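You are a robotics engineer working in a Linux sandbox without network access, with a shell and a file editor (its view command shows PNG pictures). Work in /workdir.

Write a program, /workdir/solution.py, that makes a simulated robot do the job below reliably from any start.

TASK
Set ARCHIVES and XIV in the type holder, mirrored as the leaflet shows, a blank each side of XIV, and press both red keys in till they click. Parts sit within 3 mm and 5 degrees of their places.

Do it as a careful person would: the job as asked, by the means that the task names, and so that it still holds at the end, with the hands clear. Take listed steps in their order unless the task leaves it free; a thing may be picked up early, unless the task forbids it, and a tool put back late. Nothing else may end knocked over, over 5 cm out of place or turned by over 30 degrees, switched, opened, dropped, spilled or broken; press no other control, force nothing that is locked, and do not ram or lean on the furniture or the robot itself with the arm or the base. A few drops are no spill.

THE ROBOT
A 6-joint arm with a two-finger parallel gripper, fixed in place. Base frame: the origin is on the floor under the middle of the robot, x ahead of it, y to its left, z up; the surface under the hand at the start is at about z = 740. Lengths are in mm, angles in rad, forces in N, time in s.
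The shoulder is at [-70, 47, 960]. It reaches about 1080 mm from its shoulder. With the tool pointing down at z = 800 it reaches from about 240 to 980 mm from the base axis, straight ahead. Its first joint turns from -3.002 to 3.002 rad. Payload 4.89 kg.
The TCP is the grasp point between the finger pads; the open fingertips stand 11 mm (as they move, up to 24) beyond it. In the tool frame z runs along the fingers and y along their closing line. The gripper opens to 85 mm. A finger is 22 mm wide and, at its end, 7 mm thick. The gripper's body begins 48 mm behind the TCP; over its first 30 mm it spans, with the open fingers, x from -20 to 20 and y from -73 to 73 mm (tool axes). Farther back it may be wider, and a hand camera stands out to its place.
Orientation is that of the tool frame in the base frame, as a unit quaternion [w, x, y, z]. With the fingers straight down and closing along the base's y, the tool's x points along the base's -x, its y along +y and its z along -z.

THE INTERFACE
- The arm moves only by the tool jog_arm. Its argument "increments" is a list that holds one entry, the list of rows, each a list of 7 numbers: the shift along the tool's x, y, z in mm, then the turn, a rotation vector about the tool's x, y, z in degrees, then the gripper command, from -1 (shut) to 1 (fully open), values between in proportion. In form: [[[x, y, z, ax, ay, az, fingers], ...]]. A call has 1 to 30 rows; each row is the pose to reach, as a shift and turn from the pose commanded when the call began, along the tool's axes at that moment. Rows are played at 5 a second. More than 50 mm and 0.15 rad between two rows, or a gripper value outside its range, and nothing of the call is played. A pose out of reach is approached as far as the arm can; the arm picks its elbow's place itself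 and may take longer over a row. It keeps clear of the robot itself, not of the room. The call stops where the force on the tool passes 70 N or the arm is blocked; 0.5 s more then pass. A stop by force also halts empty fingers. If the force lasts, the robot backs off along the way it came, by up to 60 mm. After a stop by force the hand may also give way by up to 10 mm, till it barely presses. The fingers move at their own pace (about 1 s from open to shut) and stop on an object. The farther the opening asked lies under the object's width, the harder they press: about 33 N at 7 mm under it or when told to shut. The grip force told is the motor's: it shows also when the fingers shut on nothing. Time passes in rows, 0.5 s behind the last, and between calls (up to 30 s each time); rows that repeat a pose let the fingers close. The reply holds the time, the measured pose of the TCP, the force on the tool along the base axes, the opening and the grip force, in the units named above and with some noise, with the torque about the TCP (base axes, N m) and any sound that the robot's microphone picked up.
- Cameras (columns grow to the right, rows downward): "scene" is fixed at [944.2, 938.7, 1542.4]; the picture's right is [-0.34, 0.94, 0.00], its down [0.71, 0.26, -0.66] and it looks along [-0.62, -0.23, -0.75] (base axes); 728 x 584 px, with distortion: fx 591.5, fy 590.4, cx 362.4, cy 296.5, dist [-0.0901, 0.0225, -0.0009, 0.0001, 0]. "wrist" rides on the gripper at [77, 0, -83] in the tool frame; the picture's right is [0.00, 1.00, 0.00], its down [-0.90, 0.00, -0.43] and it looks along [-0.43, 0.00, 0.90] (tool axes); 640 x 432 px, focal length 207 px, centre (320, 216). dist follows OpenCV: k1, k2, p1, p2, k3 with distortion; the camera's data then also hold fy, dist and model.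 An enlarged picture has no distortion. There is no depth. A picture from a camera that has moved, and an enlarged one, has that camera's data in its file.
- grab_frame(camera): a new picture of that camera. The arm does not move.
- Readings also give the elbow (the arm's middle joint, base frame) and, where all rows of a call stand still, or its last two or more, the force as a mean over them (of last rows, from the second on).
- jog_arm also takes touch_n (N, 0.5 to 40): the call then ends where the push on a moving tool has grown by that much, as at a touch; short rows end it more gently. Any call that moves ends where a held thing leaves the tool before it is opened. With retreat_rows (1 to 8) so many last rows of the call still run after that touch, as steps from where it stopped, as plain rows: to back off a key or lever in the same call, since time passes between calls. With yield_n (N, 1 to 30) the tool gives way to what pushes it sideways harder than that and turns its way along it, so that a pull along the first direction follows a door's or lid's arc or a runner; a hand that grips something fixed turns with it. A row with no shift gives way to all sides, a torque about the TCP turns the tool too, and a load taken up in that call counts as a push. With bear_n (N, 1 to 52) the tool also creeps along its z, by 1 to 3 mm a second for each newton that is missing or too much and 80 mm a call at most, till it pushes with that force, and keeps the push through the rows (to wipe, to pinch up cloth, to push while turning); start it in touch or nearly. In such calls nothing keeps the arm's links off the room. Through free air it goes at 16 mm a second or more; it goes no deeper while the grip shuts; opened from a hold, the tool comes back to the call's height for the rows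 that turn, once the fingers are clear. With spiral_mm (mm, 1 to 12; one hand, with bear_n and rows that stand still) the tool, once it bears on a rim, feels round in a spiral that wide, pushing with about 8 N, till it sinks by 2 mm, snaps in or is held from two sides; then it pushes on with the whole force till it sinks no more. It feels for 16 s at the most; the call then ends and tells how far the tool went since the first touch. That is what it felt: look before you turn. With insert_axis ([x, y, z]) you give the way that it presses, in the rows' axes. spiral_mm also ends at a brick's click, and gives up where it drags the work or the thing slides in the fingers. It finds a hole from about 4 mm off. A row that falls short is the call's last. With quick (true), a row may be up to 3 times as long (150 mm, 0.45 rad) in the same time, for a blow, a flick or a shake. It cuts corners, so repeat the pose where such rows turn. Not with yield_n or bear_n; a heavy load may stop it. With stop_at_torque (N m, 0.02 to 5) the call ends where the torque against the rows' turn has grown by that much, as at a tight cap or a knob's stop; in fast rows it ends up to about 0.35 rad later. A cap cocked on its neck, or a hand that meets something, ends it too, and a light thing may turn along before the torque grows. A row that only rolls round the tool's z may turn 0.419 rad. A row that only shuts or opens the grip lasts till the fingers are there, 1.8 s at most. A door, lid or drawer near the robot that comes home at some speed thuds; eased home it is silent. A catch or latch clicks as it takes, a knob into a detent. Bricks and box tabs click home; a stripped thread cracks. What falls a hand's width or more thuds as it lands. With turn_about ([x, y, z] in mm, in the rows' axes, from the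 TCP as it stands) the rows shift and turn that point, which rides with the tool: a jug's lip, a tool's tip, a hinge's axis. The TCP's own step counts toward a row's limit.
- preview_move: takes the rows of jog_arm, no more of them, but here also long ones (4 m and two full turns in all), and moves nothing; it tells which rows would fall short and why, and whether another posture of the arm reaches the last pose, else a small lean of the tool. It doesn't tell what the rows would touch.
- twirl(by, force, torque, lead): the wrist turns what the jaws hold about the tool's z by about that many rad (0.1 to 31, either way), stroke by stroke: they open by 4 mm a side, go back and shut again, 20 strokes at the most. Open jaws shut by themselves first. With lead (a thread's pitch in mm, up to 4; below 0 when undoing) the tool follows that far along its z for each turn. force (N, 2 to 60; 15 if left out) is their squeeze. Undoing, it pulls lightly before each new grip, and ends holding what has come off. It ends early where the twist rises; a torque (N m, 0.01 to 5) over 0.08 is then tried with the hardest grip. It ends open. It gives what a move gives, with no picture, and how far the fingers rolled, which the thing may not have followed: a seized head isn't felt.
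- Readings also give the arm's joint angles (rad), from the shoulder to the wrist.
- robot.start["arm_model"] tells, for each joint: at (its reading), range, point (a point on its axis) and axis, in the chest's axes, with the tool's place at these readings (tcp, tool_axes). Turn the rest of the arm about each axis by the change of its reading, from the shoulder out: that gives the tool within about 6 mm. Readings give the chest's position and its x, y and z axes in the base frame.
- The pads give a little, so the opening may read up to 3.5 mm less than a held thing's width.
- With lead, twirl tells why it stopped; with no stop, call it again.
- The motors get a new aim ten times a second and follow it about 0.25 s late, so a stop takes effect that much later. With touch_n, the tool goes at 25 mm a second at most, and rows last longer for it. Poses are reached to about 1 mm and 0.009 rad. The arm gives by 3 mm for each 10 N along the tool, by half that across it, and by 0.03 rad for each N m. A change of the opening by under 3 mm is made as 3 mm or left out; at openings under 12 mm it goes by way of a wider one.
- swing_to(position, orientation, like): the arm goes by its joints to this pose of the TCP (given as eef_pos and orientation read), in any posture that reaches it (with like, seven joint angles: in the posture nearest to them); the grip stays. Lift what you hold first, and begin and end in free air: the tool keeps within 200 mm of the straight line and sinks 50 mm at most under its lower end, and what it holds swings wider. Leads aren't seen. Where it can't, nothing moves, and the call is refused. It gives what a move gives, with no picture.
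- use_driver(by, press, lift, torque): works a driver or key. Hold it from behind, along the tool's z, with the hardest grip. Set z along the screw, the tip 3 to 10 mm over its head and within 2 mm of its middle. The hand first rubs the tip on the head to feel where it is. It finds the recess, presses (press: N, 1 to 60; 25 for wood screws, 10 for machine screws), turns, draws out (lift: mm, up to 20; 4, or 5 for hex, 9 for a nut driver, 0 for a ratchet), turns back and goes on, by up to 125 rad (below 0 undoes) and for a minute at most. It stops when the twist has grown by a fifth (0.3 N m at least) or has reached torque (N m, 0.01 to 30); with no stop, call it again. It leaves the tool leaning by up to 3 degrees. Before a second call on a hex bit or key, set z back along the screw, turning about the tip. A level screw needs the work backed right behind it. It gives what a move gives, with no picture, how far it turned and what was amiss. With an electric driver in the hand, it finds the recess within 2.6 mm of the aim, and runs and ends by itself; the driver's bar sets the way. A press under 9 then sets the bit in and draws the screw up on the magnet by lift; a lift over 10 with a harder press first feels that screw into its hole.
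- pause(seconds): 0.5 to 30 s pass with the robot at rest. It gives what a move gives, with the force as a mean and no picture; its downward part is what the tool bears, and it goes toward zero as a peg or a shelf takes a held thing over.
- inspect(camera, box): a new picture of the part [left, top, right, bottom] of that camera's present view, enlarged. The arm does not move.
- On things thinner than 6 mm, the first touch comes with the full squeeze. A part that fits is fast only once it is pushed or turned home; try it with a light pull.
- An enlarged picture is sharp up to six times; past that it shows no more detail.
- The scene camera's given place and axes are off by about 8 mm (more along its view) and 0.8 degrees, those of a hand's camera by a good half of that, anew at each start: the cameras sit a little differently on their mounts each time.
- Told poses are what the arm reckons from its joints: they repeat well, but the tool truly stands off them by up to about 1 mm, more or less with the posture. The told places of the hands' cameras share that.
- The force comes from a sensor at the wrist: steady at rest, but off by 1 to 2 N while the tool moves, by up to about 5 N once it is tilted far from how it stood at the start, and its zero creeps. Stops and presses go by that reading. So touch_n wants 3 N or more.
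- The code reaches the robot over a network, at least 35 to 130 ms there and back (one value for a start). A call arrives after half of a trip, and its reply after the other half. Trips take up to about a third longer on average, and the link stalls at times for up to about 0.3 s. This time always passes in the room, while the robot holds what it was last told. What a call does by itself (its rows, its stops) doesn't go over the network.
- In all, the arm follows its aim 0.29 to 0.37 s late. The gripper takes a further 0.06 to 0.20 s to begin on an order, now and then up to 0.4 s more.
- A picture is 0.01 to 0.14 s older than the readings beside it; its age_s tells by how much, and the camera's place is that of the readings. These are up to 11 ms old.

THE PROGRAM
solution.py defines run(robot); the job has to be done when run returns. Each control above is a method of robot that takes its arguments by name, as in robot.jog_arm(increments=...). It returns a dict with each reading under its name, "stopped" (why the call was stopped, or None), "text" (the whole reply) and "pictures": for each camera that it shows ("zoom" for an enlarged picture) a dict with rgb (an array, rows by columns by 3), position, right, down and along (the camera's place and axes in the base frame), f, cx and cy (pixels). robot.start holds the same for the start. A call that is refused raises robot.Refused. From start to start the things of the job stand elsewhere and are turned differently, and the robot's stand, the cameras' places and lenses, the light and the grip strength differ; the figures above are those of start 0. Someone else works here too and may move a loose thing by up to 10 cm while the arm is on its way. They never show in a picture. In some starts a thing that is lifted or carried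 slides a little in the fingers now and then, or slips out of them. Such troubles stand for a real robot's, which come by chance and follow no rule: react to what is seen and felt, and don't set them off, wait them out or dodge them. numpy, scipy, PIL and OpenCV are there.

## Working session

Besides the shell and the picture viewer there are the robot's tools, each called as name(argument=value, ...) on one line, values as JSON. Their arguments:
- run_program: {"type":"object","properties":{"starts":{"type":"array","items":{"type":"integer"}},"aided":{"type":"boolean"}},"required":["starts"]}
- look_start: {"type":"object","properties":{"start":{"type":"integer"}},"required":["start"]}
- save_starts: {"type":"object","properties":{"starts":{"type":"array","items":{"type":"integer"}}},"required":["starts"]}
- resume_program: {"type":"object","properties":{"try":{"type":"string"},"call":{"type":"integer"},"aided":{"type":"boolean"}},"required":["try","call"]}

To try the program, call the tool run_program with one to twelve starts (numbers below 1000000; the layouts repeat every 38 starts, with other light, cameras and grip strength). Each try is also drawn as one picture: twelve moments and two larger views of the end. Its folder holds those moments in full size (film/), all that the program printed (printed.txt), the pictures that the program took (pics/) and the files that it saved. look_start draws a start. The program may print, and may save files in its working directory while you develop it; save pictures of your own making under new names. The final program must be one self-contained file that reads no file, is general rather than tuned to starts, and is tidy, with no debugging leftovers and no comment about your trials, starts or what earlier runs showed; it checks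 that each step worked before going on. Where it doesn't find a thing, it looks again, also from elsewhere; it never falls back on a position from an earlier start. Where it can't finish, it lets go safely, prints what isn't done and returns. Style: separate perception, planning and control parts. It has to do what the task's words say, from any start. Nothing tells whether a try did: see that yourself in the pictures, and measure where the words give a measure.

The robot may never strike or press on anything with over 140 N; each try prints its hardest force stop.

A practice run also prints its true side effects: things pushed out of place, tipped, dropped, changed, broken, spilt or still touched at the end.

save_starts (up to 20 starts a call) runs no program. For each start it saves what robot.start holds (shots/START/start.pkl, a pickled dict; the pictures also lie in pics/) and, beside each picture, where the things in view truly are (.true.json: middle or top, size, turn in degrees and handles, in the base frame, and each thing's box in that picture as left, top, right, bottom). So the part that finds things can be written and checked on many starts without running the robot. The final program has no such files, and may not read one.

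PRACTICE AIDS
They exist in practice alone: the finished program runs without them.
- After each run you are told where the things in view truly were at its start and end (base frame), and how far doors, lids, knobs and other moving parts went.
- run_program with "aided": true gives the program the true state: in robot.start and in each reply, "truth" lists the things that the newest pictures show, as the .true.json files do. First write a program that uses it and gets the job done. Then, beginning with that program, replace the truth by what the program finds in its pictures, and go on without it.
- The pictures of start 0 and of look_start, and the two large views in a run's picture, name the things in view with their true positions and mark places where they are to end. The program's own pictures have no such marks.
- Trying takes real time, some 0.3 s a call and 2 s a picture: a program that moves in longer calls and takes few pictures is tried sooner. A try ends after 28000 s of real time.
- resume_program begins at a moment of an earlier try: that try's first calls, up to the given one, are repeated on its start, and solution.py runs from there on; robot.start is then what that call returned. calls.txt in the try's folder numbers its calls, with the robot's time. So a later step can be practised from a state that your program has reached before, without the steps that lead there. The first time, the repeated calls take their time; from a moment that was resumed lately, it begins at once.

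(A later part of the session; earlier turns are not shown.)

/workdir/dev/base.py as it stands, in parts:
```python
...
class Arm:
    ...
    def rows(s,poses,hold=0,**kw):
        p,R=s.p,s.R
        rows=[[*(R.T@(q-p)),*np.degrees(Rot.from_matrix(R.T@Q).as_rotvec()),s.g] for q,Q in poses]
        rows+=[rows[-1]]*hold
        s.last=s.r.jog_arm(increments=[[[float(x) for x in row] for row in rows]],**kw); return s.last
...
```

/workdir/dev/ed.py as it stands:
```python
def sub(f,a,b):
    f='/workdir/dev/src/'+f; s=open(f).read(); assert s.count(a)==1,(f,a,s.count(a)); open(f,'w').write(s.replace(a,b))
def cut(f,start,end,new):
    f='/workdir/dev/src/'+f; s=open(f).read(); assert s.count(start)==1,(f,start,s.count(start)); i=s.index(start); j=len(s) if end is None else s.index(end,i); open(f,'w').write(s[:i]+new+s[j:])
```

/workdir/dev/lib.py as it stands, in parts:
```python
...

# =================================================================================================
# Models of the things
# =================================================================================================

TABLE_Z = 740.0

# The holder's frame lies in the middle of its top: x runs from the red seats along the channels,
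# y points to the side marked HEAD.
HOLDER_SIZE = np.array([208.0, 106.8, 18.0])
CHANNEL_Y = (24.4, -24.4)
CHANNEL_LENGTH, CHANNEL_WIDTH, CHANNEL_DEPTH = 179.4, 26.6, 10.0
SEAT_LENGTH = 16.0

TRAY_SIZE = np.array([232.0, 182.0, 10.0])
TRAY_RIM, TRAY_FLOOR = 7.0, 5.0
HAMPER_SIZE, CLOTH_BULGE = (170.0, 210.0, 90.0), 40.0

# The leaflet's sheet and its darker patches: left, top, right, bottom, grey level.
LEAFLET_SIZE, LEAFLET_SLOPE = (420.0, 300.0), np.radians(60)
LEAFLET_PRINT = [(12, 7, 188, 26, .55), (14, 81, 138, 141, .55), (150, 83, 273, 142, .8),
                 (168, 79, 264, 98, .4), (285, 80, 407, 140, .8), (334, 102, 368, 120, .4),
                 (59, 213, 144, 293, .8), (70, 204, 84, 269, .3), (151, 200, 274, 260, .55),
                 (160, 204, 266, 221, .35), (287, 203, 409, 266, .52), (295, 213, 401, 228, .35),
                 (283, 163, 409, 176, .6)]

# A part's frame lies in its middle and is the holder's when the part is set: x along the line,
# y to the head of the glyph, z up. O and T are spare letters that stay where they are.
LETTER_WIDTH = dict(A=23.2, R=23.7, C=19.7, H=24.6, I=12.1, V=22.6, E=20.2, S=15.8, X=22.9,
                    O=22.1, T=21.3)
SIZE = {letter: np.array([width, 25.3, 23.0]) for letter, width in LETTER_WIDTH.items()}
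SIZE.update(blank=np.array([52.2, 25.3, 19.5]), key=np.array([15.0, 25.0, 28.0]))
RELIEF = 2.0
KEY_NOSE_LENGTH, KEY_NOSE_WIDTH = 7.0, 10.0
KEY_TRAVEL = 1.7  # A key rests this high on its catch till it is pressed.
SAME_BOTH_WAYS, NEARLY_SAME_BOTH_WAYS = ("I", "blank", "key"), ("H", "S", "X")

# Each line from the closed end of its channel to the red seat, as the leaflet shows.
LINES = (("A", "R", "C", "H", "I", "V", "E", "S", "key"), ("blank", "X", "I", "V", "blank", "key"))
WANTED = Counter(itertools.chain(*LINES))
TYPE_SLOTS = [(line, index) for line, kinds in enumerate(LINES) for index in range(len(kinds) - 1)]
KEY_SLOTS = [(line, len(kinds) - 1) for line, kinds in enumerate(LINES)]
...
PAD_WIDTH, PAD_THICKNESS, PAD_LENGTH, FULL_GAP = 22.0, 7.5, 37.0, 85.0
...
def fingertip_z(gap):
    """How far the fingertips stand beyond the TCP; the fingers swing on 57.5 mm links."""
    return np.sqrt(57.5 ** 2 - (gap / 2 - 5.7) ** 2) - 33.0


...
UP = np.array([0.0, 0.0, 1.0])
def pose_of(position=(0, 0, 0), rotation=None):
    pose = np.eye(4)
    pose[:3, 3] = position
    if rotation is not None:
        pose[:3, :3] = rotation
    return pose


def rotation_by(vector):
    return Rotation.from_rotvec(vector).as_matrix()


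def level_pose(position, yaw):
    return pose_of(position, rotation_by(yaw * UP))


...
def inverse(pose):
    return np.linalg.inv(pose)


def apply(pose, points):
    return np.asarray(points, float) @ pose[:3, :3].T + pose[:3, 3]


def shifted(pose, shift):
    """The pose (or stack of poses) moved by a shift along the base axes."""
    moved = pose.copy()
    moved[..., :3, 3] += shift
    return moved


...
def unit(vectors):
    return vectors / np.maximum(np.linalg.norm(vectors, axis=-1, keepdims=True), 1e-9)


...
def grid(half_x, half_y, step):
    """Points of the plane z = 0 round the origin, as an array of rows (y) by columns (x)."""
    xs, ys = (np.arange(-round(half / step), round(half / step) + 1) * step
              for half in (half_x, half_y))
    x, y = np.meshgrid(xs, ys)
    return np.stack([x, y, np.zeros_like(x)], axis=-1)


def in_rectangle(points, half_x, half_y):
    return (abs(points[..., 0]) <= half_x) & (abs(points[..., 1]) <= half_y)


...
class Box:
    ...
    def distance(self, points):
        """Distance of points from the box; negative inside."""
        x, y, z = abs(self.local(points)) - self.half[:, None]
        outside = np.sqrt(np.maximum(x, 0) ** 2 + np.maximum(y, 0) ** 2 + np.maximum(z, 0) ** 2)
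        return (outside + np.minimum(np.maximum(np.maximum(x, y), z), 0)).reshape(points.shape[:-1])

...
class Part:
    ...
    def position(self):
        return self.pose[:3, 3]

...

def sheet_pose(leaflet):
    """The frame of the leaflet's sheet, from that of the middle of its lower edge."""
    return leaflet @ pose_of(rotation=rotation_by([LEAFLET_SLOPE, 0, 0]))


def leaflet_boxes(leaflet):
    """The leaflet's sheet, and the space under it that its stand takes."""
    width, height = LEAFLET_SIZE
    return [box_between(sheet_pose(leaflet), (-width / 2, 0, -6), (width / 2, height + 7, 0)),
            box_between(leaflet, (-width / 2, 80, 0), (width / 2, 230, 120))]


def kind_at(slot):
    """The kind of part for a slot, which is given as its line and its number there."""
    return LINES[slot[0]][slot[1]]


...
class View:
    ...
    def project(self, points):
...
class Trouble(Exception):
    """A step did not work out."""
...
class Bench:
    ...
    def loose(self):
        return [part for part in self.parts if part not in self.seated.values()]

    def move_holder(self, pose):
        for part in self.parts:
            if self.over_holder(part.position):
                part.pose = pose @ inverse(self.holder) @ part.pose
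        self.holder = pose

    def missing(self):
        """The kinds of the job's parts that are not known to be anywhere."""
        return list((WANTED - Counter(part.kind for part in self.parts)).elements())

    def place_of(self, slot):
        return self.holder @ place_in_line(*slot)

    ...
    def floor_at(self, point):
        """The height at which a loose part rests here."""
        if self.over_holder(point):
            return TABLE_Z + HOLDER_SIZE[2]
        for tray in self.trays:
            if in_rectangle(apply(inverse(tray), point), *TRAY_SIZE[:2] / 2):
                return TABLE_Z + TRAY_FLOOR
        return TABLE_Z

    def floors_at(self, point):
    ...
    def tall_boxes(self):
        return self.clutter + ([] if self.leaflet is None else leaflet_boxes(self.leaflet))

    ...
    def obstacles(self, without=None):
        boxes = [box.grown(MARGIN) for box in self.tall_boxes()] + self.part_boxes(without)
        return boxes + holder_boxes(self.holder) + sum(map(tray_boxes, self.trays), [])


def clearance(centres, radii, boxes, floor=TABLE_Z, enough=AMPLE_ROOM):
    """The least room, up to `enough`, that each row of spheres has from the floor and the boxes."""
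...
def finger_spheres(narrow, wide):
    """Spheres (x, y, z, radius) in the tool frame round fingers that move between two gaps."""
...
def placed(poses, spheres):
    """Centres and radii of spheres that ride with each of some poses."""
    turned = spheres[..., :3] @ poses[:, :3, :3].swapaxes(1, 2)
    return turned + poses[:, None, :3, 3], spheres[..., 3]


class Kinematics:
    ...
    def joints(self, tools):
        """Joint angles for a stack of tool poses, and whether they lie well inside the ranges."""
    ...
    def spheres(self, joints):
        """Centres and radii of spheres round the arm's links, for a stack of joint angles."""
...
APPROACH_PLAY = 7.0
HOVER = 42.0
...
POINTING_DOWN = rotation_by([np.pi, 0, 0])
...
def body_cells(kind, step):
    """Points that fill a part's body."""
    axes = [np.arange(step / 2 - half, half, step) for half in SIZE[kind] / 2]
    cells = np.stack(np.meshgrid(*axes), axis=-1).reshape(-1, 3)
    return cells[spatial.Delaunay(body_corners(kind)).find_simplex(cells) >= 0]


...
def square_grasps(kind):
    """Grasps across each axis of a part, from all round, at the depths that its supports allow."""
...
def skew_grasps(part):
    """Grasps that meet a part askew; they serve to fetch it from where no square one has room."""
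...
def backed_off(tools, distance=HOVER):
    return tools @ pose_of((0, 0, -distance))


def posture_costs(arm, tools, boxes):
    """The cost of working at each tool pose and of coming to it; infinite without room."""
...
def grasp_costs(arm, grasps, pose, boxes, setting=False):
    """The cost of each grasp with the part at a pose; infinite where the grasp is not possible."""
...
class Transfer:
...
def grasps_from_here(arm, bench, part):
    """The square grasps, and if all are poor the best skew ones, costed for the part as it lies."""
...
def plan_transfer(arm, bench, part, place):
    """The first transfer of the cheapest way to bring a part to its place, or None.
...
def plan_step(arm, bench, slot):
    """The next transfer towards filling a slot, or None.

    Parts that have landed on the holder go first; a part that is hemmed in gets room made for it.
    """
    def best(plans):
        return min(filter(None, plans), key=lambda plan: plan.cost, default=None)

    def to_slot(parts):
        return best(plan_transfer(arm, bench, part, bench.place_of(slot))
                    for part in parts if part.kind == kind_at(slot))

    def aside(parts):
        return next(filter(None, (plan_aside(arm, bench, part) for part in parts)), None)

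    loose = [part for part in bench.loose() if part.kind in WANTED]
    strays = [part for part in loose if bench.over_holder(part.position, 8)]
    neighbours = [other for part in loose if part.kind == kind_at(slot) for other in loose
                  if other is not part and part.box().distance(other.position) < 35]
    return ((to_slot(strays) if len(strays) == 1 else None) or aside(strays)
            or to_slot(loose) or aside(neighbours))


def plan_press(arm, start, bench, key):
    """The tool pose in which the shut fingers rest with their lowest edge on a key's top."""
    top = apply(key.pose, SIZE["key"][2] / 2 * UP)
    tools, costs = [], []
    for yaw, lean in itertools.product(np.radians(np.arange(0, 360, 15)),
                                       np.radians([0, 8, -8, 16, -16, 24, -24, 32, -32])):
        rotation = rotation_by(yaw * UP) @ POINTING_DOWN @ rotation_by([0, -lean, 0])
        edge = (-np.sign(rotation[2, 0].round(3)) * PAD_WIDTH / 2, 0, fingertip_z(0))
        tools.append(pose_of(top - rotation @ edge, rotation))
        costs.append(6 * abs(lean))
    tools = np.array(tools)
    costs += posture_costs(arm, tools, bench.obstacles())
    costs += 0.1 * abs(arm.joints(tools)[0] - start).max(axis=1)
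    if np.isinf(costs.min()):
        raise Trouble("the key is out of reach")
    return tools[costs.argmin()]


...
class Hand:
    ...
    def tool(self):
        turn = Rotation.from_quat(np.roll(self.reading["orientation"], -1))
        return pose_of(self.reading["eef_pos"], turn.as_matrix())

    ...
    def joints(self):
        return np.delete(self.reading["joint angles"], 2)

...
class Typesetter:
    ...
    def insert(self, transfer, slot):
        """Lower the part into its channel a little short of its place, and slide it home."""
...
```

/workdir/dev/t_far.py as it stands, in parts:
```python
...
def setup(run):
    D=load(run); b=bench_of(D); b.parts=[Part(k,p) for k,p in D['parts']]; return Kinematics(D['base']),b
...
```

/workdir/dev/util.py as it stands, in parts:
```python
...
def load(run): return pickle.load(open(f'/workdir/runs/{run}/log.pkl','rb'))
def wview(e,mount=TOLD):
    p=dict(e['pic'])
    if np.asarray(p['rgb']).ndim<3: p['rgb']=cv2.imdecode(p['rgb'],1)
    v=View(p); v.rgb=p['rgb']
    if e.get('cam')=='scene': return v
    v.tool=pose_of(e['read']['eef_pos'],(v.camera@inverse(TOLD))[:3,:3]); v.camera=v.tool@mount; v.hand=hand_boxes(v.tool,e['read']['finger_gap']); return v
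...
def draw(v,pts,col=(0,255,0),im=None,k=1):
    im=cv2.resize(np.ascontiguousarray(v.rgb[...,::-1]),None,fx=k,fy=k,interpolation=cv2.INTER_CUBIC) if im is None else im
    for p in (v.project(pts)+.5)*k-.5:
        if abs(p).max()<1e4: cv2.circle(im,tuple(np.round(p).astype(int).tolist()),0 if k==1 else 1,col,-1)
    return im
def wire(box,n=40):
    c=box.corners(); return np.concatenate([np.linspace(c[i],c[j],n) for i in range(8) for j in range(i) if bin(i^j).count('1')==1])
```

```bash
cd /workdir/dev && cp -r src src_bak_026 && cat > /tmp/e2.py <<'EOF'
import sys; sys.path.insert(0,'/workdir/dev')
from ed import *
sub('a_model.py','''def sheet_pose(leaflet):''','''def over_tray(tray, point):
    return in_rectangle(apply(inverse(tray), point), *TRAY_SIZE[:2] / 2)


def sheet_pose(leaflet):''')
sub('e_arm.py','''        for tray in self.trays:
            if in_rectangle(apply(inverse(tray), point), *TRAY_SIZE[:2] / 2):
                return TABLE_Z + TRAY_FLOOR
        return TABLE_Z
''','''        return TABLE_Z + TRAY_FLOOR * any(over_tray(tray, point) for tray in self.trays)
''')
sub('e_arm.py','''    def missing(self):''','''    def slide(self, thing, shift):
        """Shift the leaflet, or a tray with its parts; copies of the bench are left as they are."""
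        if thing is self.leaflet:
            self.leaflet = shifted(thing, shift)
            return
        self.trays = [shifted(tray, shift) if tray is thing else tray for tray in self.trays]
        self.parts = [replace(part, pose=shifted(part.pose, shift))
                      if over_tray(thing, part.position) else part for part in self.parts]

    def missing(self):''')
cut('f_grasp.py','def plan_press(',None,'''

# =================================================================================================
# Planning: making room, and pressing the keys
# =================================================================================================

MOST_SLIDE, PINCH_GAP, BLOCKED_COST = 38.0, 24.0, 40.0


def fingertips_on(point, yaw, lean):
    """The tool pose in which the lowest edge of the shut fingers lies at a point."""
    rotation = rotation_by(yaw * UP) @ POINTING_DOWN @ rotation_by([0, -lean, 0])
    edge = (-np.sign(rotation[2, 0].round(3)) * PAD_WIDTH / 2, 0, fingertip_z(0))
    return pose_of(point - rotation @ edge, rotation)


@dataclass
class Slide:
    """The leaflet or a tray is pinched with the tool at a pose and drawn along the table."""
    name: str
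    thing: np.ndarray
    shift: np.ndarray
    tool: np.ndarray = None

    def outcome(self, bench):
        after = replace(bench)
        after.slide(self.thing, self.shift)
        return after

    def is_free(self, bench):
        """Whether nothing stands where the thing is to go."""
        if self.name == "leaflet":
            foot, others = grid(210, 115, 5) + (0, 115, 5), replace(bench, leaflet=None)
        else:
            foot, others = grid(*TRAY_SIZE[:2] / 2, 5) + 5 * UP, replace(
                bench, trays=[tray for tray in bench.trays if tray is not self.thing],
                parts=[part for part in bench.parts if not over_tray(self.thing, part.position)])
        foot = apply(self.thing, foot)
        return all(box.distance(foot + self.shift).min() > min(box.distance(foot).min(), 5)
                   for box in others.obstacles())

    def holds(self):
        """Frames on the edges that can be pinched, with x along the edge and z up its side."""
        if self.name == "leaflet":
            upright = rotation_by([-np.pi / 2, 0, 0])
            return [sheet_pose(self.thing) @ pose_of((x, LEAFLET_SIZE[1] - 16, -3), upright)
                    for x in (0, -60, 60, -120, 120)]
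        x, y = (TRAY_SIZE[:2] - TRAY_RIM) / 2
        return [self.thing @ level_pose((0, 0, TRAY_FLOOR + 1.5), side * np.pi / 2)
                @ pose_of((along, (y, x)[side % 2], 0))
                for side in range(4) for along in range(-60, 61, 15)]


def plan_pinch(arm, bench, slide):
    """The slide with the tool pose that has most room at both its ends, or None."""
    leans = np.radians([0, 10, -10, 20, -20, 30, -30])
    tools = np.array([hold @ fingertips_on(np.zeros(3), yaw, lean)
                      for hold in slide.holds() for yaw in (0, np.pi) for lean in leans])
    lever = np.cross(tools[:, :3, 3] - slide.thing[:3, 3], unit(slide.shift))[:, 2]
    costs = np.resize(4 * abs(leans), len(tools)) + abs(lever) / 40
    fingers = finger_spheres(PINCH_GAP - APPROACH_PLAY, PINCH_GAP)
    for poses, state in ((tools, bench), (shifted(tools, slide.shift), slide.outcome(bench))):
        costs += posture_costs(arm, poses, state.obstacles())
        costs[clearance(*placed(poses, fingers), state.obstacles()) <= 0] = np.inf
    return replace(slide, tool=tools[costs.argmin()]) if np.isfinite(costs.min()) else None


def plan_slide(arm, bench, slot, slid):
    """The slide that best brings a part for a slot, and then the others, in reach; or None.

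    `slid` tells how far things have been slid before. The leaflet stands at the table's edge, so
    it only goes sideways.
    """
    def difficulty(slide):
        after = slide.outcome(bench)
        return sum(min(BLOCKED_COST, *(grasps.costs.min()
                                       for grasps in grasps_from_here(arm, after, part)))
                   for part in after.loose() if part.kind in WANTED)

    def helps(slide):
        after = slide.outcome(bench)
        return any(plan_transfer(arm, after, part, after.place_of(slot))
                   for part in after.loose_for(slot))

    ways = [("tray", tray, rotation_by(yaw * UP)[:, 0]) for tray in bench.trays
            if any(over_tray(tray, part.position) for part in bench.loose_for(slot))
            for yaw in np.radians(np.arange(0, 360, 22.5))]
    if bench.leaflet is not None:
        ways += [("leaflet", bench.leaflet, side * bench.leaflet[:3, 0]) for side in (-1, 1)]
    slides = [Slide(name, thing, (MOST_SLIDE - slid[name]) * way) for name, thing, way in ways
              if slid[name] < MOST_SLIDE - 8]
    slides = [plan_pinch(arm, bench, slide) for slide in slides
              if slide.is_free(bench) and helps(slide)]
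    return min(filter(None, slides), key=difficulty, default=None)


def plan_press(arm, start, bench, key):
    """The tool pose in which the shut fingers rest with their lowest edge on a key's top."""
    top = apply(key.pose, SIZE["key"][2] / 2 * UP)
    leans = np.radians([0, 8, -8, 16, -16, 24, -24, 32, -32])
    tools = np.array([fingertips_on(top, yaw, lean)
                      for yaw in np.radians(np.arange(0, 360, 15)) for lean in leans])
    costs = np.resize(6 * abs(leans), len(tools)) + posture_costs(arm, tools, bench.obstacles())
    costs += 0.1 * abs(arm.joints(tools)[0] - start).max(axis=1)
    if np.isinf(costs.min()):
        raise Trouble("the key is out of reach")
    return tools[costs.argmin()]
''')
s=open('/workdir/dev/src/f_grasp.py').read(); s=s.replace('or aside(neighbours))\n\n\n\n\n#','or aside(neighbours))\n\n\n#'); open('/workdir/dev/src/f_grasp.py','w').write(s)
sub('e_arm.py','''    def move_holder(self, pose):''','''    def loose_for(self, slot):
        return [part for part in self.loose() if part.kind == kind_at(slot)]

    def move_holder(self, pose):''')
sub('f_grasp.py','''    neighbours = [other for part in loose if part.kind == kind_at(slot) for other in loose
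''','''    neighbours = [other for part in bench.loose_for(slot) for other in loose
''')
EOF
python3 /tmp/e2.py && python3 build.py && grep -n -B4 -A3 "making room" src/f_grasp.py && cat > t_slide.py <<'EOF'
from t_far import *
import lib
def lean(T): return round(np.degrees(np.arctan2(T[2,0],-T[2,2])))
def play(arm,b):
    slid=Counter(); out=[]
    for slot in TYPE_SLOTS+KEY_SLOTS:
        txt=kind_at(slot)
        for _ in range(6):
            p=plan_step(arm,b,slot)
            if p is None:
                t0=time.time(); s=plan_slide(arm,b,slot,slid)
                if s is None: txt+=' FAIL'; break
                j=arm.joints(s.tool[None])[0]; r0=arm.room(j,b.tall_boxes())
                b.slide(s.thing,s.shift); slid[s.name]+=np.linalg.norm(s.shift)
                print('slide',s.name,s.shift,'tool',s.tool[:3,3],'z',s.tool[:3,2],'room',r0,arm.room(arm.joints(shifted(s.tool,s.shift)[None])[0],b.tall_boxes()),'%.0fs'%(time.time()-t0)); continue
            room=lambda T: arm.room(arm.joints(T[None])[0],b.tall_boxes())[0]; r=(room(p.part.pose@p.grasp),room(p.target@p.grasp))
            txt+=' (%s%s%d>%d r%.0f,%.0f c%.0f)'%(p.part.kind if p.part.kind!=kind_at(slot) else '','' if p.square else 'SKEW ',lean(p.part.pose@p.grasp),lean(p.target@p.grasp),*r,p.cost)
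            p.part.pose=p.target
            if p.final: p.part.pose=b.place_of(slot); b.seated[slot]=p.part; break
        out.append(txt)
    print('; '.join(out))
if __name__=='__main__':
    for run in ('024_start26','024_start42'):
        print(run); play(*setup(run))
EOF
time python3 t_slide.py
```

```text
299-            or to_slot(loose) or aside(neighbours))
300-
301-
302-# =================================================================================================
303:# Planning: making room, and pressing the keys
304-# =================================================================================================
305-
306-MOST_SLIDE, PINCH_GAP, BLOCKED_COST = 38.0, 24.0, 40.0
024_start26
slide tray [-35.11 -14.54   0.  ] tool [590.63 620.39 772.26] z [-0.   -0.17 -0.98] room [15.] [15.] 41s
slide leaflet [-38.    -0.34   0.  ] tool [ 495.8   371.8  1005.42] z [-0.    0.5  -0.87] room [15.] [15.] 7s
A (SKEW 25>25 r5,15 c30) (0>0 r15,15 c1); R (28>28 r11,15 c7); C (-10>-10 r15,15 c8) (0>0 r15,15 c2); H (SKEW -33>-33 r9,15 c18) (0>0 r15,15 c1); I (0>0 r15,15 c3); V (0>0 r15,15 c1); E (10>10 r15,15 c3); S (0>0 r15,15 c2); blank (0>0 r15,15 c1); X (0>0 r15,15 c1); I (10>10 r15,15 c4); V (0>0 r15,15 c1); blank (0>0 r15,15 c1); key (0>0 r15,15 c2); key (55>-35 r15,15 c12) (0>0 r15,15 c2)
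024_start42
A (20>20 r14,15 c9) (10>10 r15,15 c2); R (-20>-20 r13,15 c12) (10>10 r15,15 c2); C (0>0 r15,15 c2); H (45>45 r14,15 c11) (0>0 r15,15 c1); I (0>0 r15,15 c3); V (0>0 r15,15 c1); E (35>35 r15,15 c6); S (0>0 r15,15 c2); blank (0>0 r15,15 c1); X (0>0 r15,15 c1); I FAIL; V (0>0 r15,15 c1); blank (0>0 r15,15 c1); key (-35>55 r15,15 c11) (0>0 r15,15 c2); key (0>0 r15,15 c17) (-35>55 r15,15 c11) (0>0 r15,15 c2)
real	2m14.495s
user	2m49.547s
sys	0m3.057s
```

```bash
cd /workdir/dev && cat > t_slide2.py <<'EOF'
from t_far import *
def lean(T): return round(np.degrees(np.arctan2(T[2,0],-T[2,2])))
for run,kinds in (('024_start42','I'),('024_start26','RH')):
  arm,b=setup(run)
  for what in kinds:
    q=max([p for p in b.parts if p.kind==what],key=lambda p:p.position[0]); sk=skew_grasps(q); sq=square_grasps(what)
    if run=='024_start42': b.parts=[p for p in b.parts if p is q or p.kind not in 'ARCH']
    for d in ((-38,0),(-48,0),(-60,0),(-80,0),(-110,0),(-150,0),(0,-38),(0,38),(-27,-27),(-27,27),(38,0)):
        a=replace(b); a.slide(b.leaflet,np.array([*d,0.])); out=[]
        for g in (sq,sk):
            c=g.costs+grasp_costs(arm,g,q.pose,a.obstacles(without=q)); i=c.argmin(); T=q.pose@g.tools[i]; j=arm.joints(T[None])[0]
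            out.append('none' if np.isinf(c[i]) else 'c%.1f lean %d leaf %.0f hamper %.0f el %.2f'%(c[i],lean(T),arm.room(j,leaflet_boxes(a.leaflet))[0],arm.room(j,a.clutter)[0],j[0,2]))
        print(what,d,out)
EOF
time python3 t_slide2.py
```

```text
I (-38, 0) ['none', 'none']
I (-48, 0) ['none', 'none']
I (-60, 0) ['none', 'none']
I (-80, 0) ['none', 'none']
I (-110, 0) ['none', 'none']
I (-150, 0) ['none', 'none']
I (0, -38) ['none', 'none']
I (0, 38) ['none', 'none']
I (-27, -27) ['none', 'none']
I (-27, 27) ['none', 'none']
I (38, 0) ['none', 'none']
R (-38, 0) ['none', 'none']
R (-48, 0) ['none', 'none']
R (-60, 0) ['none', 'none']
R (-80, 0) ['none', 'none']
R (-110, 0) ['none', 'none']
R (-150, 0) ['c2.4 lean 45 leaf 15 hamper 15 el 0.85', 'none']
R (0, -38) ['none', 'c8.8 lean -24 leaf 11 hamper 15 el 0.65']
R (0, 38) ['none', 'none']
R (-27, -27) ['none', 'c12.8 lean -24 leaf 8 hamper 15 el 0.68']
R (-27, 27) ['none', 'none']
R (38, 0) ['none', 'none']
H (-38, 0) ['c31.5 lean 35 leaf 4 hamper 15 el 0.64', 'none']
H (-48, 0) ['c9.4 lean 35 leaf 10 hamper 15 el 0.64', 'c21.6 lean -32 leaf 5 hamper 15 el 0.59']
H (-60, 0) ['c4.1 lean 35 leaf 11 hamper 15 el 0.64', 'c13.3 lean 33 leaf 8 hamper 15 el 0.63']
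H (-80, 0) ['c2.8 lean 35 leaf 14 hamper 15 el 0.66', 'c8.6 lean 32 leaf 13 hamper 15 el 0.65']
H (-110, 0) ['c1.9 lean 45 leaf 15 hamper 15 el 0.75', 'c6.4 lean -32 leaf 15 hamper 15 el 0.70']
H (-150, 0) ['c1.9 lean 45 leaf 15 hamper 15 el 0.75', 'c6.2 lean 32 leaf 15 hamper 15 el 0.74']
H (0, -38) ['none', 'none']
H (0, 38) ['none', 'none']
H (-27, -27) ['none', 'none']
H (-27, 27) ['c31.2 lean 28 leaf 1 hamper 15 el 0.49', 'c21.3 lean 32 leaf 5 hamper 15 el 0.44']
H (38, 0) ['none', 'none']
real	0m5.070s
user	0m5.534s
sys	0m0.268s
```

```bash
cd /workdir/dev && cat > t_slide3.py <<'EOF'
from t_far import *
def lean(T): return round(np.degrees(np.arctan2(T[2,0],-T[2,2])))
arm,b=setup('024_start42'); what='I'
q=max([p for p in b.parts if p.kind==what],key=lambda p:p.position[0]); sk=skew_grasps(q); sq=square_grasps(what)
b.parts=[p for p in b.parts if p is q or p.kind not in 'ARCH']
for d in (0,-38,-60,-100,-200,None):
  for cl in (True,False):
    for tr in (True,False):
        a=replace(b,clutter=b.clutter if cl else [],trays=b.trays if tr else [], parts=b.parts if tr else [q]); a.leaflet=None if d is None else shifted(b.leaflet,(d,0,0)); out=[]
        for g in (sq,sk):
            c=g.costs+grasp_costs(arm,g,q.pose,a.obstacles(without=q)); i=c.argmin(); T=q.pose@g.tools[i]; j=arm.joints(T[None])[0]
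            out.append('none' if np.isinf(c[i]) else 'c%.1f lean %d z %s leaf %.0f hamper %.0f el %.2f'%(c[i],lean(T),T[:3,2],arm.room(j,leaflet_boxes(a.leaflet) if d is not None else [])[0],arm.room(j,a.clutter)[0],j[0,2]))
        print(d,'hamper',cl,'tray',tr,out)
EOF
time python3 t_slide3.py; ls ../runs/024_start42/pics | head -80 | tr '\n' ' '
```

```text
0 hamper True tray True ['none', 'none']
0 hamper True tray False ['none', 'none']
0 hamper False tray True ['none', 'none']
0 hamper False tray False ['none', 'none']
-38 hamper True tray True ['none', 'none']
-38 hamper True tray False ['none', 'none']
-38 hamper False tray True ['none', 'none']
-38 hamper False tray False ['none', 'none']
-60 hamper True tray True ['none', 'none']
-60 hamper True tray False ['none', 'none']
-60 hamper False tray True ['none', 'none']
-60 hamper False tray False ['none', 'none']
-100 hamper True tray True ['none', 'none']
-100 hamper True tray False ['none', 'none']
-100 hamper False tray True ['none', 'none']
-100 hamper False tray False ['none', 'none']
-200 hamper True tray True ['none', 'none']
-200 hamper True tray False ['none', 'none']
-200 hamper False tray True ['none', 'none']
-200 hamper False tray False ['none', 'none']
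None hamper True tray True ['none', 'c7.7 lean 33 z [ 0.48  0.31 -0.82] leaf 15 hamper 15 el 0.39']
None hamper True tray False ['none', 'c7.7 lean 33 z [ 0.48  0.31 -0.82] leaf 15 hamper 15 el 0.39']
None hamper False tray True ['c4.8 lean 45 z [ 0.03  0.71 -0.71] leaf 15 hamper 15 el 0.43', 'c7.7 lean 33 z [ 0.48  0.31 -0.82] leaf 15 hamper 15 el 0.39']
None hamper False tray False ['c2.6 lean 45 z [ 0.03  0.71 -0.71] leaf 15 hamper 15 el 0.41', 'c7.1 lean -32 z [ 0.18  0.51 -0.84] leaf 15 hamper 15 el 0.37']
000_scene.json 000_scene.png 000_wrist.json 000_wrist.png 001_scene.json 001_scene.png 005_wrist.json 005_wrist.png 007_wrist.json 007_wrist.png 010_wrist.json 010_wrist.png 013_zoom.json 013_zoom.png 015_zoom.json 015_zoom.png 018_zoom.json 018_zoom.png 020_zoom.json 020_zoom.png 023_zoom.json 023_zoom.png 026_zoom.json 026_zoom.png 027_zoom.json 027_zoom.png 028_zoom.json 028_zoom.png 029_zoom.json 029_zoom.png 032_zoom.json 032_zoom.png 034_zoom.json 034_zoom.png 037_zoom.json 037_zoom.png 039_zoom.json 039_zoom.png 042_zoom.json 042_zoom.png 044_zoom.json 044_zoom.png 047_zoom.json 047_zoom.png 049_zoom.json 049_zoom.png 052_zoom.json 052_zoom.png 053_zoom.json 053_zoom.png 054_zoom.json 054_zoom.png 055_zoom.json 055_zoom.png 057_wrist.json 057_wrist.png 
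real	0m1.881s
user	0m2.201s
sys	0m0.073s
```

```bash
cd /workdir/dev && cat > t_far3.py <<'EOF'
from t_far import *
def cands(part,b):
    cells, size = body_cells(part.kind, 2.0), SIZE[part.kind]; rows=[]
    for yaw, lean, skew in itertools.product(np.radians(np.arange(0, 360, 6)), np.radians(np.arange(-60, 66, 5)), np.radians([-35,-28,-21,-14, -7, 0, 7, 14,21,28,35])):
        rotation = rotation_by(yaw * UP) @ POINTING_DOWN @ rotation_by([0, -lean, 0]) @ rotation_by([skew, 0, 0])
        local = part.pose[:3, :3].T @ rotation
        miss, width = np.arccos(min(abs(local[:, 1]).max(), 1)), np.ceil(abs(local[:, 1]) @ size)
        if miss > np.radians(30) or (rotation[:2,2]@unit(part.position[:2]))<0.3: continue
        x, y, z = (cells @ local).T
        for depth, side in itertools.product((-7,-4,0,4), (-14,-11, -6, 0, 6, 11,14)):
            under = (abs(x - side) < PAD_WIDTH / 2) & (z < depth)
            hold = min(under[y < y.min() / 2].mean(), under[y > y.max() / 2].mean())
            if hold>0.08: rows.append((part.pose@pose_of(local @ (side, 0, depth - fingertip_z(width)), local), (np.degrees(yaw),np.degrees(lean),np.degrees(skew),np.degrees(miss),depth,side,hold,width)))
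    return np.array([r[0] for r in rows]),np.array([r[1] for r in rows])
arm,b=setup('024_start42'); what='I'
q=max([p for p in b.parts if p.kind==what],key=lambda p:p.position[0]); print(what,q.position)
b.parts=[p for p in b.parts if p is q or p.kind not in 'ARCH']
T,I=cands(q,b); j,ok=arm.joints(T); T,I,j=T[ok],I[ok],j[ok]
f=np.zeros(len(T))
for w in np.unique(I[:,7]):
    m=I[:,7]==w; f[m]=clearance(*placed(T[m],finger_spheres(w,w+7)),b.obstacles(without=q),enough=2.0)
ok=f>0; T,I,j=T[ok],I[ok],j[ok]
h=np.concatenate([arm.room(x,b.clutter) for x in np.array_split(j,20)])
for d in ((-38,0),(-45,0),(-80,0),(-32,32)):
    a=np.concatenate([arm.room(x,leaflet_boxes(shifted(b.leaflet,(*d,0)))) for x in np.array_split(j,20)])
    print(d,'   yaw lean skew miss depth side hold width')
    for lim in (1,10,20,30):
        for hold in (0.08,0.15,0.3):
            m=(I[:,3]<lim)&(I[:,6]>hold)
            if m.any():
                i=np.flatnonzero(m)[np.minimum(a,h)[m].argmax()]; print('  lim',lim,'hold',hold,I[i],j[i],'leaflet/table %.0f hamper %.0f'%(a[i],h[i]),'tool y_z %.2f'%T[i,2,1])
EOF
time python3 t_far3.py
```

```text
I [724.22 790.4  751.5 ]
(-38, 0)    yaw lean skew miss depth side hold width
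  lim 10 hold 0.08 [ 90.   -50.    -7.     5.44  -7.     6.     0.1   16.  ] [0.59 1.4  0.61 2.7  0.97 2.44] leaflet/table -17 hamper -15 tool y_z 0.08
  lim 10 hold 0.15 [ 84.  -60.    0.    3.7   0.   11.    0.2  14. ] [0.57 1.5  0.53 2.84 0.83 2.58] leaflet/table -19 hamper -20 tool y_z 0.00
  lim 20 hold 0.08 [ 90.   -50.    -7.     5.44  -7.     6.     0.1   16.  ] [0.59 1.4  0.61 2.7  0.97 2.44] leaflet/table -17 hamper -15 tool y_z 0.08
  lim 20 hold 0.15 [ 60.   -60.    21.    13.87  -4.     6.     0.19  20.  ] [0.56 1.5  0.55 2.91 0.8  2.81] leaflet/table -15 hamper -18 tool y_z -0.18
  lim 20 hold 0.3 [  0.   -60.    14.    16.03   4.    11.     0.43  31.  ] [ 0.86  1.6   0.35  2.93  2.07 -2.7 ] leaflet/table -60 hamper 1 tool y_z -0.12
  lim 30 hold 0.08 [ 90.   -50.    -7.     5.44  -7.     6.     0.1   16.  ] [0.59 1.4  0.61 2.7  0.97 2.44] leaflet/table -17 hamper -15 tool y_z 0.08
  lim 30 hold 0.15 [ 60.   -60.    21.    13.87  -4.     6.     0.19  20.  ] [0.56 1.5  0.55 2.91 0.8  2.81] leaflet/table -15 hamper -18 tool y_z -0.18
  lim 30 hold 0.3 [ 12.   -40.    14.    25.6    0.     6.     0.34  32.  ] [ 0.77  1.4   0.56  2.68  1.7  -2.72] leaflet/table -49 hamper 15 tool y_z -0.19
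(-45, 0)    yaw lean skew miss depth side hold width
  lim 10 hold 0.08 [ 90.   -50.    -7.     5.44  -7.     6.     0.1   16.  ] [0.59 1.4  0.61 2.7  0.97 2.44] leaflet/table -17 hamper -15 tool y_z 0.08
  lim 10 hold 0.15 [ 84.  -60.    0.    3.7   0.   11.    0.2  14. ] [0.57 1.5  0.53 2.84 0.83 2.58] leaflet/table -19 hamper -20 tool y_z 0.00
  lim 20 hold 0.08 [ 90.   -50.    -7.     5.44  -7.     6.     0.1   16.  ] [0.59 1.4  0.61 2.7  0.97 2.44] leaflet/table -17 hamper -15 tool y_z 0.08
  lim 20 hold 0.15 [ 60.   -60.    21.    13.87  -4.     6.     0.19  20.  ] [0.56 1.5  0.55 2.91 0.8  2.81] leaflet/table -15 hamper -18 tool y_z -0.18
  lim 20 hold 0.3 [  0.   -60.    14.    16.03   4.    11.     0.43  31.  ] [ 0.86  1.6   0.35  2.93  2.07 -2.7 ] leaflet/table -60 hamper 1 tool y_z -0.12
  lim 30 hold 0.08 [ 90.   -50.    -7.     5.44  -7.     6.     0.1   16.  ] [0.59 1.4  0.61 2.7  0.97 2.44] leaflet/table -17 hamper -15 tool y_z 0.08
  lim 30 hold 0.15 [ 60.   -60.    21.    13.87  -4.     6.     0.19  20.  ] [0.56 1.5  0.55 2.91 0.8  2.81] leaflet/table -15 hamper -18 tool y_z -0.18
  lim 30 hold 0.3 [ 12.   -40.    14.    25.6    0.     6.     0.34  32.  ] [ 0.77  1.4   0.56  2.68  1.7  -2.72] leaflet/table -49 hamper 15 tool y_z -0.19
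(-80, 0)    yaw lean skew miss depth side hold width
  lim 10 hold 0.08 [ 90.   -50.    -7.     5.44  -7.     6.     0.1   16.  ] [0.59 1.4  0.61 2.7  0.97 2.44] leaflet/table -17 hamper -15 tool y_z 0.08
  lim 10 hold 0.15 [ 84.  -60.    0.    3.7   0.   11.    0.2  14. ] [0.57 1.5  0.53 2.84 0.83 2.58] leaflet/table -19 hamper -20 tool y_z 0.00
  lim 20 hold 0.08 [ 90.   -50.    -7.     5.44  -7.     6.     0.1   16.  ] [0.59 1.4  0.61 2.7  0.97 2.44] leaflet/table -17 hamper -15 tool y_z 0.08
  lim 20 hold 0.15 [ 60.   -60.    21.    13.87  -4.     6.     0.19  20.  ] [0.56 1.5  0.55 2.91 0.8  2.81] leaflet/table -15 hamper -18 tool y_z -0.18
  lim 20 hold 0.3 [  0.   -60.    14.    16.03   4.    11.     0.43  31.  ] [ 0.86  1.6   0.35  2.93  2.07 -2.7 ] leaflet/table -60 hamper 1 tool y_z -0.12
  lim 30 hold 0.08 [ 90.   -50.    -7.     5.44  -7.     6.     0.1   16.  ] [0.59 1.4  0.61 2.7  0.97 2.44] leaflet/table -17 hamper -15 tool y_z 0.08
  lim 30 hold 0.15 [ 60.   -60.    21.    13.87  -4.     6.     0.19  20.  ] [0.56 1.5  0.55 2.91 0.8  2.81] leaflet/table -15 hamper -18 tool y_z -0.18
  lim 30 hold 0.3 [ 12.   -40.    14.    25.6    0.     6.     0.34  32.  ] [ 0.77  1.4   0.56  2.68  1.7  -2.72] leaflet/table -49 hamper 15 tool y_z -0.19
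(-32, 32)    yaw lean skew miss depth side hold width
  lim 10 hold 0.08 [ 84.   -45.    -7.     9.96   0.    14.     0.12  18.  ] [0.63 1.4  0.56 2.63 1.12 2.52] leaflet/table 3 hamper -10 tool y_z 0.09
  lim 10 hold 0.15 [ 78.   -60.     0.     9.7    0.    11.     0.16  17.  ] [0.59 1.47 0.6  2.96 0.92 2.69] leaflet/table 8 hamper -11 tool y_z 0.00
  lim 20 hold 0.08 [ 78.   -55.    -7.    15.94   0.    14.     0.08  20.  ] [0.63 1.41 0.67 2.96 1.1  2.7 ] leaflet/table 3 hamper -0 tool y_z 0.07
  lim 20 hold 0.15 [ 72.   -60.     0.    15.7    4.    14.     0.19  19.  ] [0.61 1.46 0.63 3.03 1.02 2.78] leaflet/table 2 hamper -4 tool y_z 0.00
  lim 20 hold 0.3 [  6.   -35.    14.    19.93   0.     6.     0.4   32.  ] [ 0.78  1.43  0.44  2.5   1.73 -2.6 ] leaflet/table -34 hamper 15 tool y_z -0.20
  lim 30 hold 0.08 [ 66.   -50.     0.    21.7    0.    11.     0.16  21.  ] [0.65 1.38 0.67 2.86 1.19 2.8 ] leaflet/table 3 hamper 2 tool y_z 0.00
  lim 30 hold 0.15 [ 66.   -50.     0.    21.7    0.    11.     0.16  21.  ] [0.65 1.38 0.67 2.86 1.19 2.8 ] leaflet/table 3 hamper 2 tool y_z 0.00
  lim 30 hold 0.3 [ 18.   -30.    14.    29.77   0.     6.     0.39  33.  ] [ 0.73  1.42  0.41  2.4   1.55 -2.78] leaflet/table -24 hamper 15 tool y_z -0.21
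real	0m3.440s
user	0m3.677s
sys	0m0.061s
```

```bash
cd /workdir/dev && cat >> t_far3.py <<'EOF'
print('=========')
for d in ((0,38),(0,45),(15,40),(-15,40),(0,70)):
    L=[x for x in leaflet_boxes(shifted(b.leaflet,(*d,0)))]
    a=np.min([np.concatenate([arm.room(x,L) for x in np.array_split(arm.joints(S)[0],20)]) for S in (T,backed_off(T),shifted(T,HOVER*UP))],axis=0)
    h=np.min([np.concatenate([arm.room(x,b.clutter) for x in np.array_split(arm.joints(S)[0],20)]) for S in (T,backed_off(T),shifted(T,HOVER*UP))],axis=0)
    for lim,hold in ((10,.12),(20,.12),(30,.12),(30,.2)):
        m=(I[:,3]<lim)&(I[:,6]>hold)
        i=np.flatnonzero(m)[np.minimum(a,h)[m].argmax()]; c,r=arm.spheres(j[i][None]); k=[((x.distance(c[0])-r).argmin(),(x.distance(c[0])-r).min().round()) for x in b.clutter]
        print(d,'lim',lim,'hold',hold,I[i],j[i],'leaflet/table %.0f hamper %.0f'%(a[i],h[i]),[(int(x),float(y)) for x,y in k],c[0,k[0][0]],r[k[0][0]])
D=load('024_start42'); ims=[]
for n in (0,1,2,3):
    v=wview(D['log'][n],D['mount']); im=draw(v,np.concatenate([wire(x,120) for x in b.clutter]),k=2); p=v.project(b.clutter[0].pose[:3,3])*2; x,y=np.clip(p-250,0,None).astype(int); im=im[y:y+500,x:x+500]
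    if im.size: ims.append(cv2.copyMakeBorder(im,0,500-im.shape[0],0,500-im.shape[1],0))
cv2.imwrite('m.png',np.hstack(ims[:3]))
EOF
python3 t_far3.py | sed -n '/=====/,$p'
```

```text
=========
(0, 38) lim 10 hold 0.12 [ 84.   -35.    -7.     9.61   0.    14.     0.13  18.  ] [0.67 1.45 0.35 2.33 1.24 2.47] leaflet/table -5 hamper -9 [(57, 74.0), (57, 80.0)] [691.73 698.64 911.09] 41
(0, 38) lim 20 hold 0.12 [ 66.   -60.     7.    16.01   4.    14.     0.16  20.  ] [0.6  1.47 0.61 3.01 0.98 2.82] leaflet/table -7 hamper -7 [(57, 53.0), (57, 83.0)] [683.62 644.57 854.11] 41
(0, 38) lim 30 hold 0.12 [234.    40.    -7.    29.63   0.   -11.     0.13  25.  ] [ 0.67  1.39  0.54  2.58  1.28 -0.22] leaflet/table 3 hamper 0 [(57, 77.0), (57, 91.0)] [677.73 687.83 900.07] 41
(0, 38) lim 30 hold 0.2 [228.    45.   -21.    28.34   0.    -6.     0.22  27.  ] [ 0.61  1.41  0.59  2.7   1.05 -0.18] leaflet/table -1 hamper -8 [(57, 52.0), (57, 72.0)] [694.44 657.72 878.51] 41
(0, 45) lim 10 hold 0.12 [ 84.   -35.    -7.     9.61   0.    14.     0.13  18.  ] [0.67 1.45 0.35 2.33 1.24 2.47] leaflet/table 2 hamper -9 [(57, 74.0), (57, 80.0)] [691.73 698.64 911.09] 41
(0, 45) lim 20 hold 0.12 [ 66.   -60.     7.    16.01   4.    14.     0.16  20.  ] [0.6  1.47 0.61 3.01 0.98 2.82] leaflet/table -7 hamper -7 [(57, 53.0), (57, 83.0)] [683.62 644.57 854.11] 41
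(0, 45) lim 30 hold 0.12 [ 60.   -40.     0.    27.7    0.    11.     0.19  23.  ] [0.69 1.38 0.55 2.6  1.34 2.86] leaflet/table 0 hamper 4 [(57, 85.0), (57, 100.0)] [668.59 694.04 901.21] 41
(0, 45) lim 30 hold 0.2 [228.    45.   -21.    28.34   0.    -6.     0.22  27.  ] [ 0.61  1.41  0.59  2.7   1.05 -0.18] leaflet/table -1 hamper -8 [(57, 52.0), (57, 72.0)] [694.44 657.72 878.51] 41
(15, 40) lim 10 hold 0.12 [ 84.   -35.    -7.     9.61   0.    14.     0.13  18.  ] [0.67 1.45 0.35 2.33 1.24 2.47] leaflet/table -3 hamper -9 [(57, 74.0), (57, 80.0)] [691.73 698.64 911.09] 41
(15, 40) lim 20 hold 0.12 [ 84.   -35.    -7.     9.61   0.    14.     0.13  18.  ] [0.67 1.45 0.35 2.33 1.24 2.47] leaflet/table -3 hamper -9 [(57, 74.0), (57, 80.0)] [691.73 698.64 911.09] 41
(15, 40) lim 30 hold 0.12 [234.    40.    -7.    29.63   0.   -11.     0.13  25.  ] [ 0.67  1.39  0.54  2.58  1.28 -0.22] leaflet/table 0 hamper 0 [(57, 77.0), (57, 91.0)] [677.73 687.83 900.07] 41
(15, 40) lim 30 hold 0.2 [ 60.   -60.    14.    16.97   4.    11.     0.23  22.  ] [0.59 1.48 0.59 3.   0.94 2.87] leaflet/table -14 hamper -9 [(57, 47.0), (57, 78.0)] [688.58 640.48 849.45] 41
(-15, 40) lim 10 hold 0.12 [ 84.   -35.    -7.     9.61   0.    14.     0.13  18.  ] [0.67 1.45 0.35 2.33 1.24 2.47] leaflet/table -3 hamper -9 [(57, 74.0), (57, 80.0)] [691.73 698.64 911.09] 41
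(-15, 40) lim 20 hold 0.12 [ 72.   -60.     0.    15.7    0.    11.     0.13  19.  ] [0.61 1.44 0.66 3.05 1.02 2.78] leaflet/table -2 hamper -2 [(57, 60.0), (57, 90.0)] [676.04 642.12 854.21] 41
(-15, 40) lim 30 hold 0.12 [ 60.   -40.     0.    27.7    0.    11.     0.19  23.  ] [0.69 1.38 0.55 2.6  1.34 2.86] leaflet/table 2 hamper 4 [(57, 85.0), (57, 100.0)] [668.59 694.04 901.21] 41
(-15, 40) lim 30 hold 0.2 [228.    45.   -21.    28.34   0.    -6.     0.22  27.  ] [ 0.61  1.41  0.59  2.7   1.05 -0.18] leaflet/table 6 hamper -8 [(57, 52.0), (57, 72.0)] [694.44 657.72 878.51] 41
(0, 70) lim 10 hold 0.12 [ 84.   -35.    -7.     9.61   0.    14.     0.13  18.  ] [0.67 1.45 0.35 2.33 1.24 2.47] leaflet/table 15 hamper -9 [(57, 74.0), (57, 80.0)] [691.73 698.64 911.09] 41
(0, 70) lim 20 hold 0.12 [ 66.   -60.     7.    16.01   4.    14.     0.16  20.  ] [0.6  1.47 0.61 3.01 0.98 2.82] leaflet/table -7 hamper -7 [(57, 53.0), (57, 83.0)] [683.62 644.57 854.11] 41
(0, 70) lim 30 hold 0.12 [ 12.   -25.    21.    29.86  -4.     6.     0.12  34.  ] [ 0.71  1.41  0.42  2.38  1.44 -2.69] leaflet/table 1 hamper 15 [(57, 91.0), (57, 101.0)] [670.56 709.61 914.27] 41
(0, 70) lim 30 hold 0.2 [  6.   -25.    21.    25.59   0.    11.     0.25  34.  ] [ 0.72  1.44  0.36  2.36  1.51 -2.59] leaflet/table -7 hamper 14 [(57, 92.0), (57, 103.0)] [668.34 717.72 913.  ] 41
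```

View /workdir/dev/m.png

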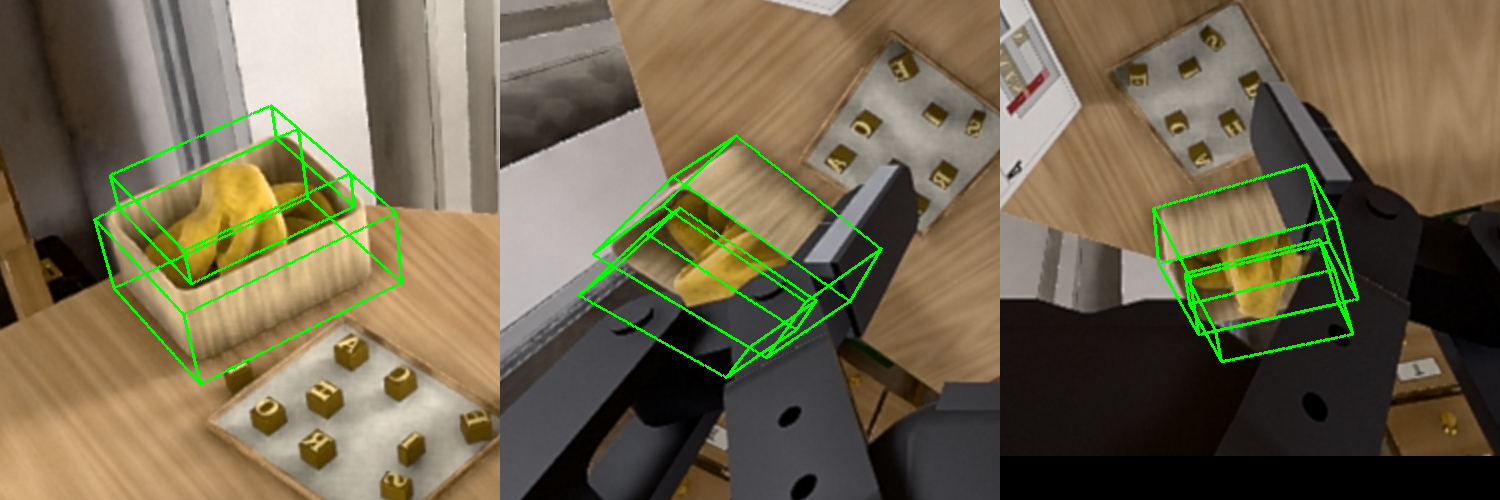

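```bash
cd /workdir/dev && cat > t_slide2.py <<'EOF'
from t_far import *
def lean(T): return round(np.degrees(np.arctan2(T[2,0],-T[2,2])))
for run,kinds in (('024_start42','I'),('024_start26','RH')):
  arm,b=setup(run)
  for what in kinds:
    q=max([p for p in b.parts if p.kind==what],key=lambda p:p.position[0]); sk=skew_grasps(q); sq=square_grasps(what)
    if run=='024_start42': b.parts=[p for p in b.parts if p is q or p.kind not in 'ARCH']
    for dy in (0,20,35,50):
      line=[]
      for dx in (-60,-100,-130,-160,-200,-240,-280):
        a=replace(b); s=Slide('leaflet',b.leaflet,np.array([dx,dy,0.])); a=s.outcome(b); out=[]
        for g in (sq,sk):
            c=g.costs+grasp_costs(arm,g,q.pose,a.obstacles(without=q)); i=c.argmin(); T=q.pose@g.tools[i]; j=arm.joints(T[None])[0]
            out.append('  -  ' if np.isinf(c[i]) else '%5.1f'%c[i])
        line.append('/'.join(out)+(' ' if s.is_free(b) else 'X'))
      print(what,dy,' | '.join(line))
EOF
time python3 t_slide2.py
```

```text
I 0   -  /  -    |   -  /  -    |   -  /  -    |   -  /  -    |   -  /  -    |   -  /  -    |   -  /  -   
I 20   -  /  -    |   -  /  -    |   -  /  -    |   -  /  -    |   -  /  -    |   -  /  -    |   -  /  -   
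I 35   -  /  -    |   -  /  -    |   -  /  -    |   -  /  -    |   -  /  -    |   -  /  -    |   -  /  -   
I 50   -  /  -    |   -  /  -    |   -  /  -    |   -  /  -    |   -  /  -    |   -  /  -    |   -  /  -   
R 0   -  /  -    |   -  /  -    |   8.4/  -    |   2.0/ 30.7  |   2.0/  7.6  |   2.0/  6.0  |   2.0/  6.0 
R 20   -  /  -    |   -  /  -    |   7.6/ 18.5  |   1.7/  7.5  |   1.2/  5.7  |   1.2/  5.7  |   1.2/  5.7 
R 35   -  /  -    |  25.9/ 12.0  |   2.3/  7.3  |   1.1/  5.4  |   1.1/  5.3  |   1.1/  5.3  |   1.1/  5.3 
R 50   -  / 14.3X |  13.1/  7.3X |   1.6/  5.4X |   1.0/  5.3X |   1.0/  5.3X |   1.0/  5.3X |   1.0/  5.3X
H 0   4.1/ 13.3  |   1.9/  7.1  |   1.9/  6.2  |   1.9/  6.2  |   1.9/  6.2  |   1.9/  6.2  |   1.9/  6.2 
H 20   3.5/  8.6  |   1.2/  5.7  |   1.2/  5.7  |   1.2/  5.7  |   1.1/  5.6  |   1.1/  5.6  |   1.1/  5.6 
H 35   2.2/  7.8  |   1.1/  5.4  |   1.1/  5.4  |   1.1/  5.4  |   1.1/  5.4  |   1.1/  5.4  |   1.1/  5.4 
H 50   4.3/  6.4X |   1.1/  5.4X |   1.1/  5.4X |   1.1/  5.4X |   1.1/  5.4X |   1.1/  5.4X |   1.1/  5.4X
real	0m8.229s
user	0m8.542s
sys	0m0.480s
```

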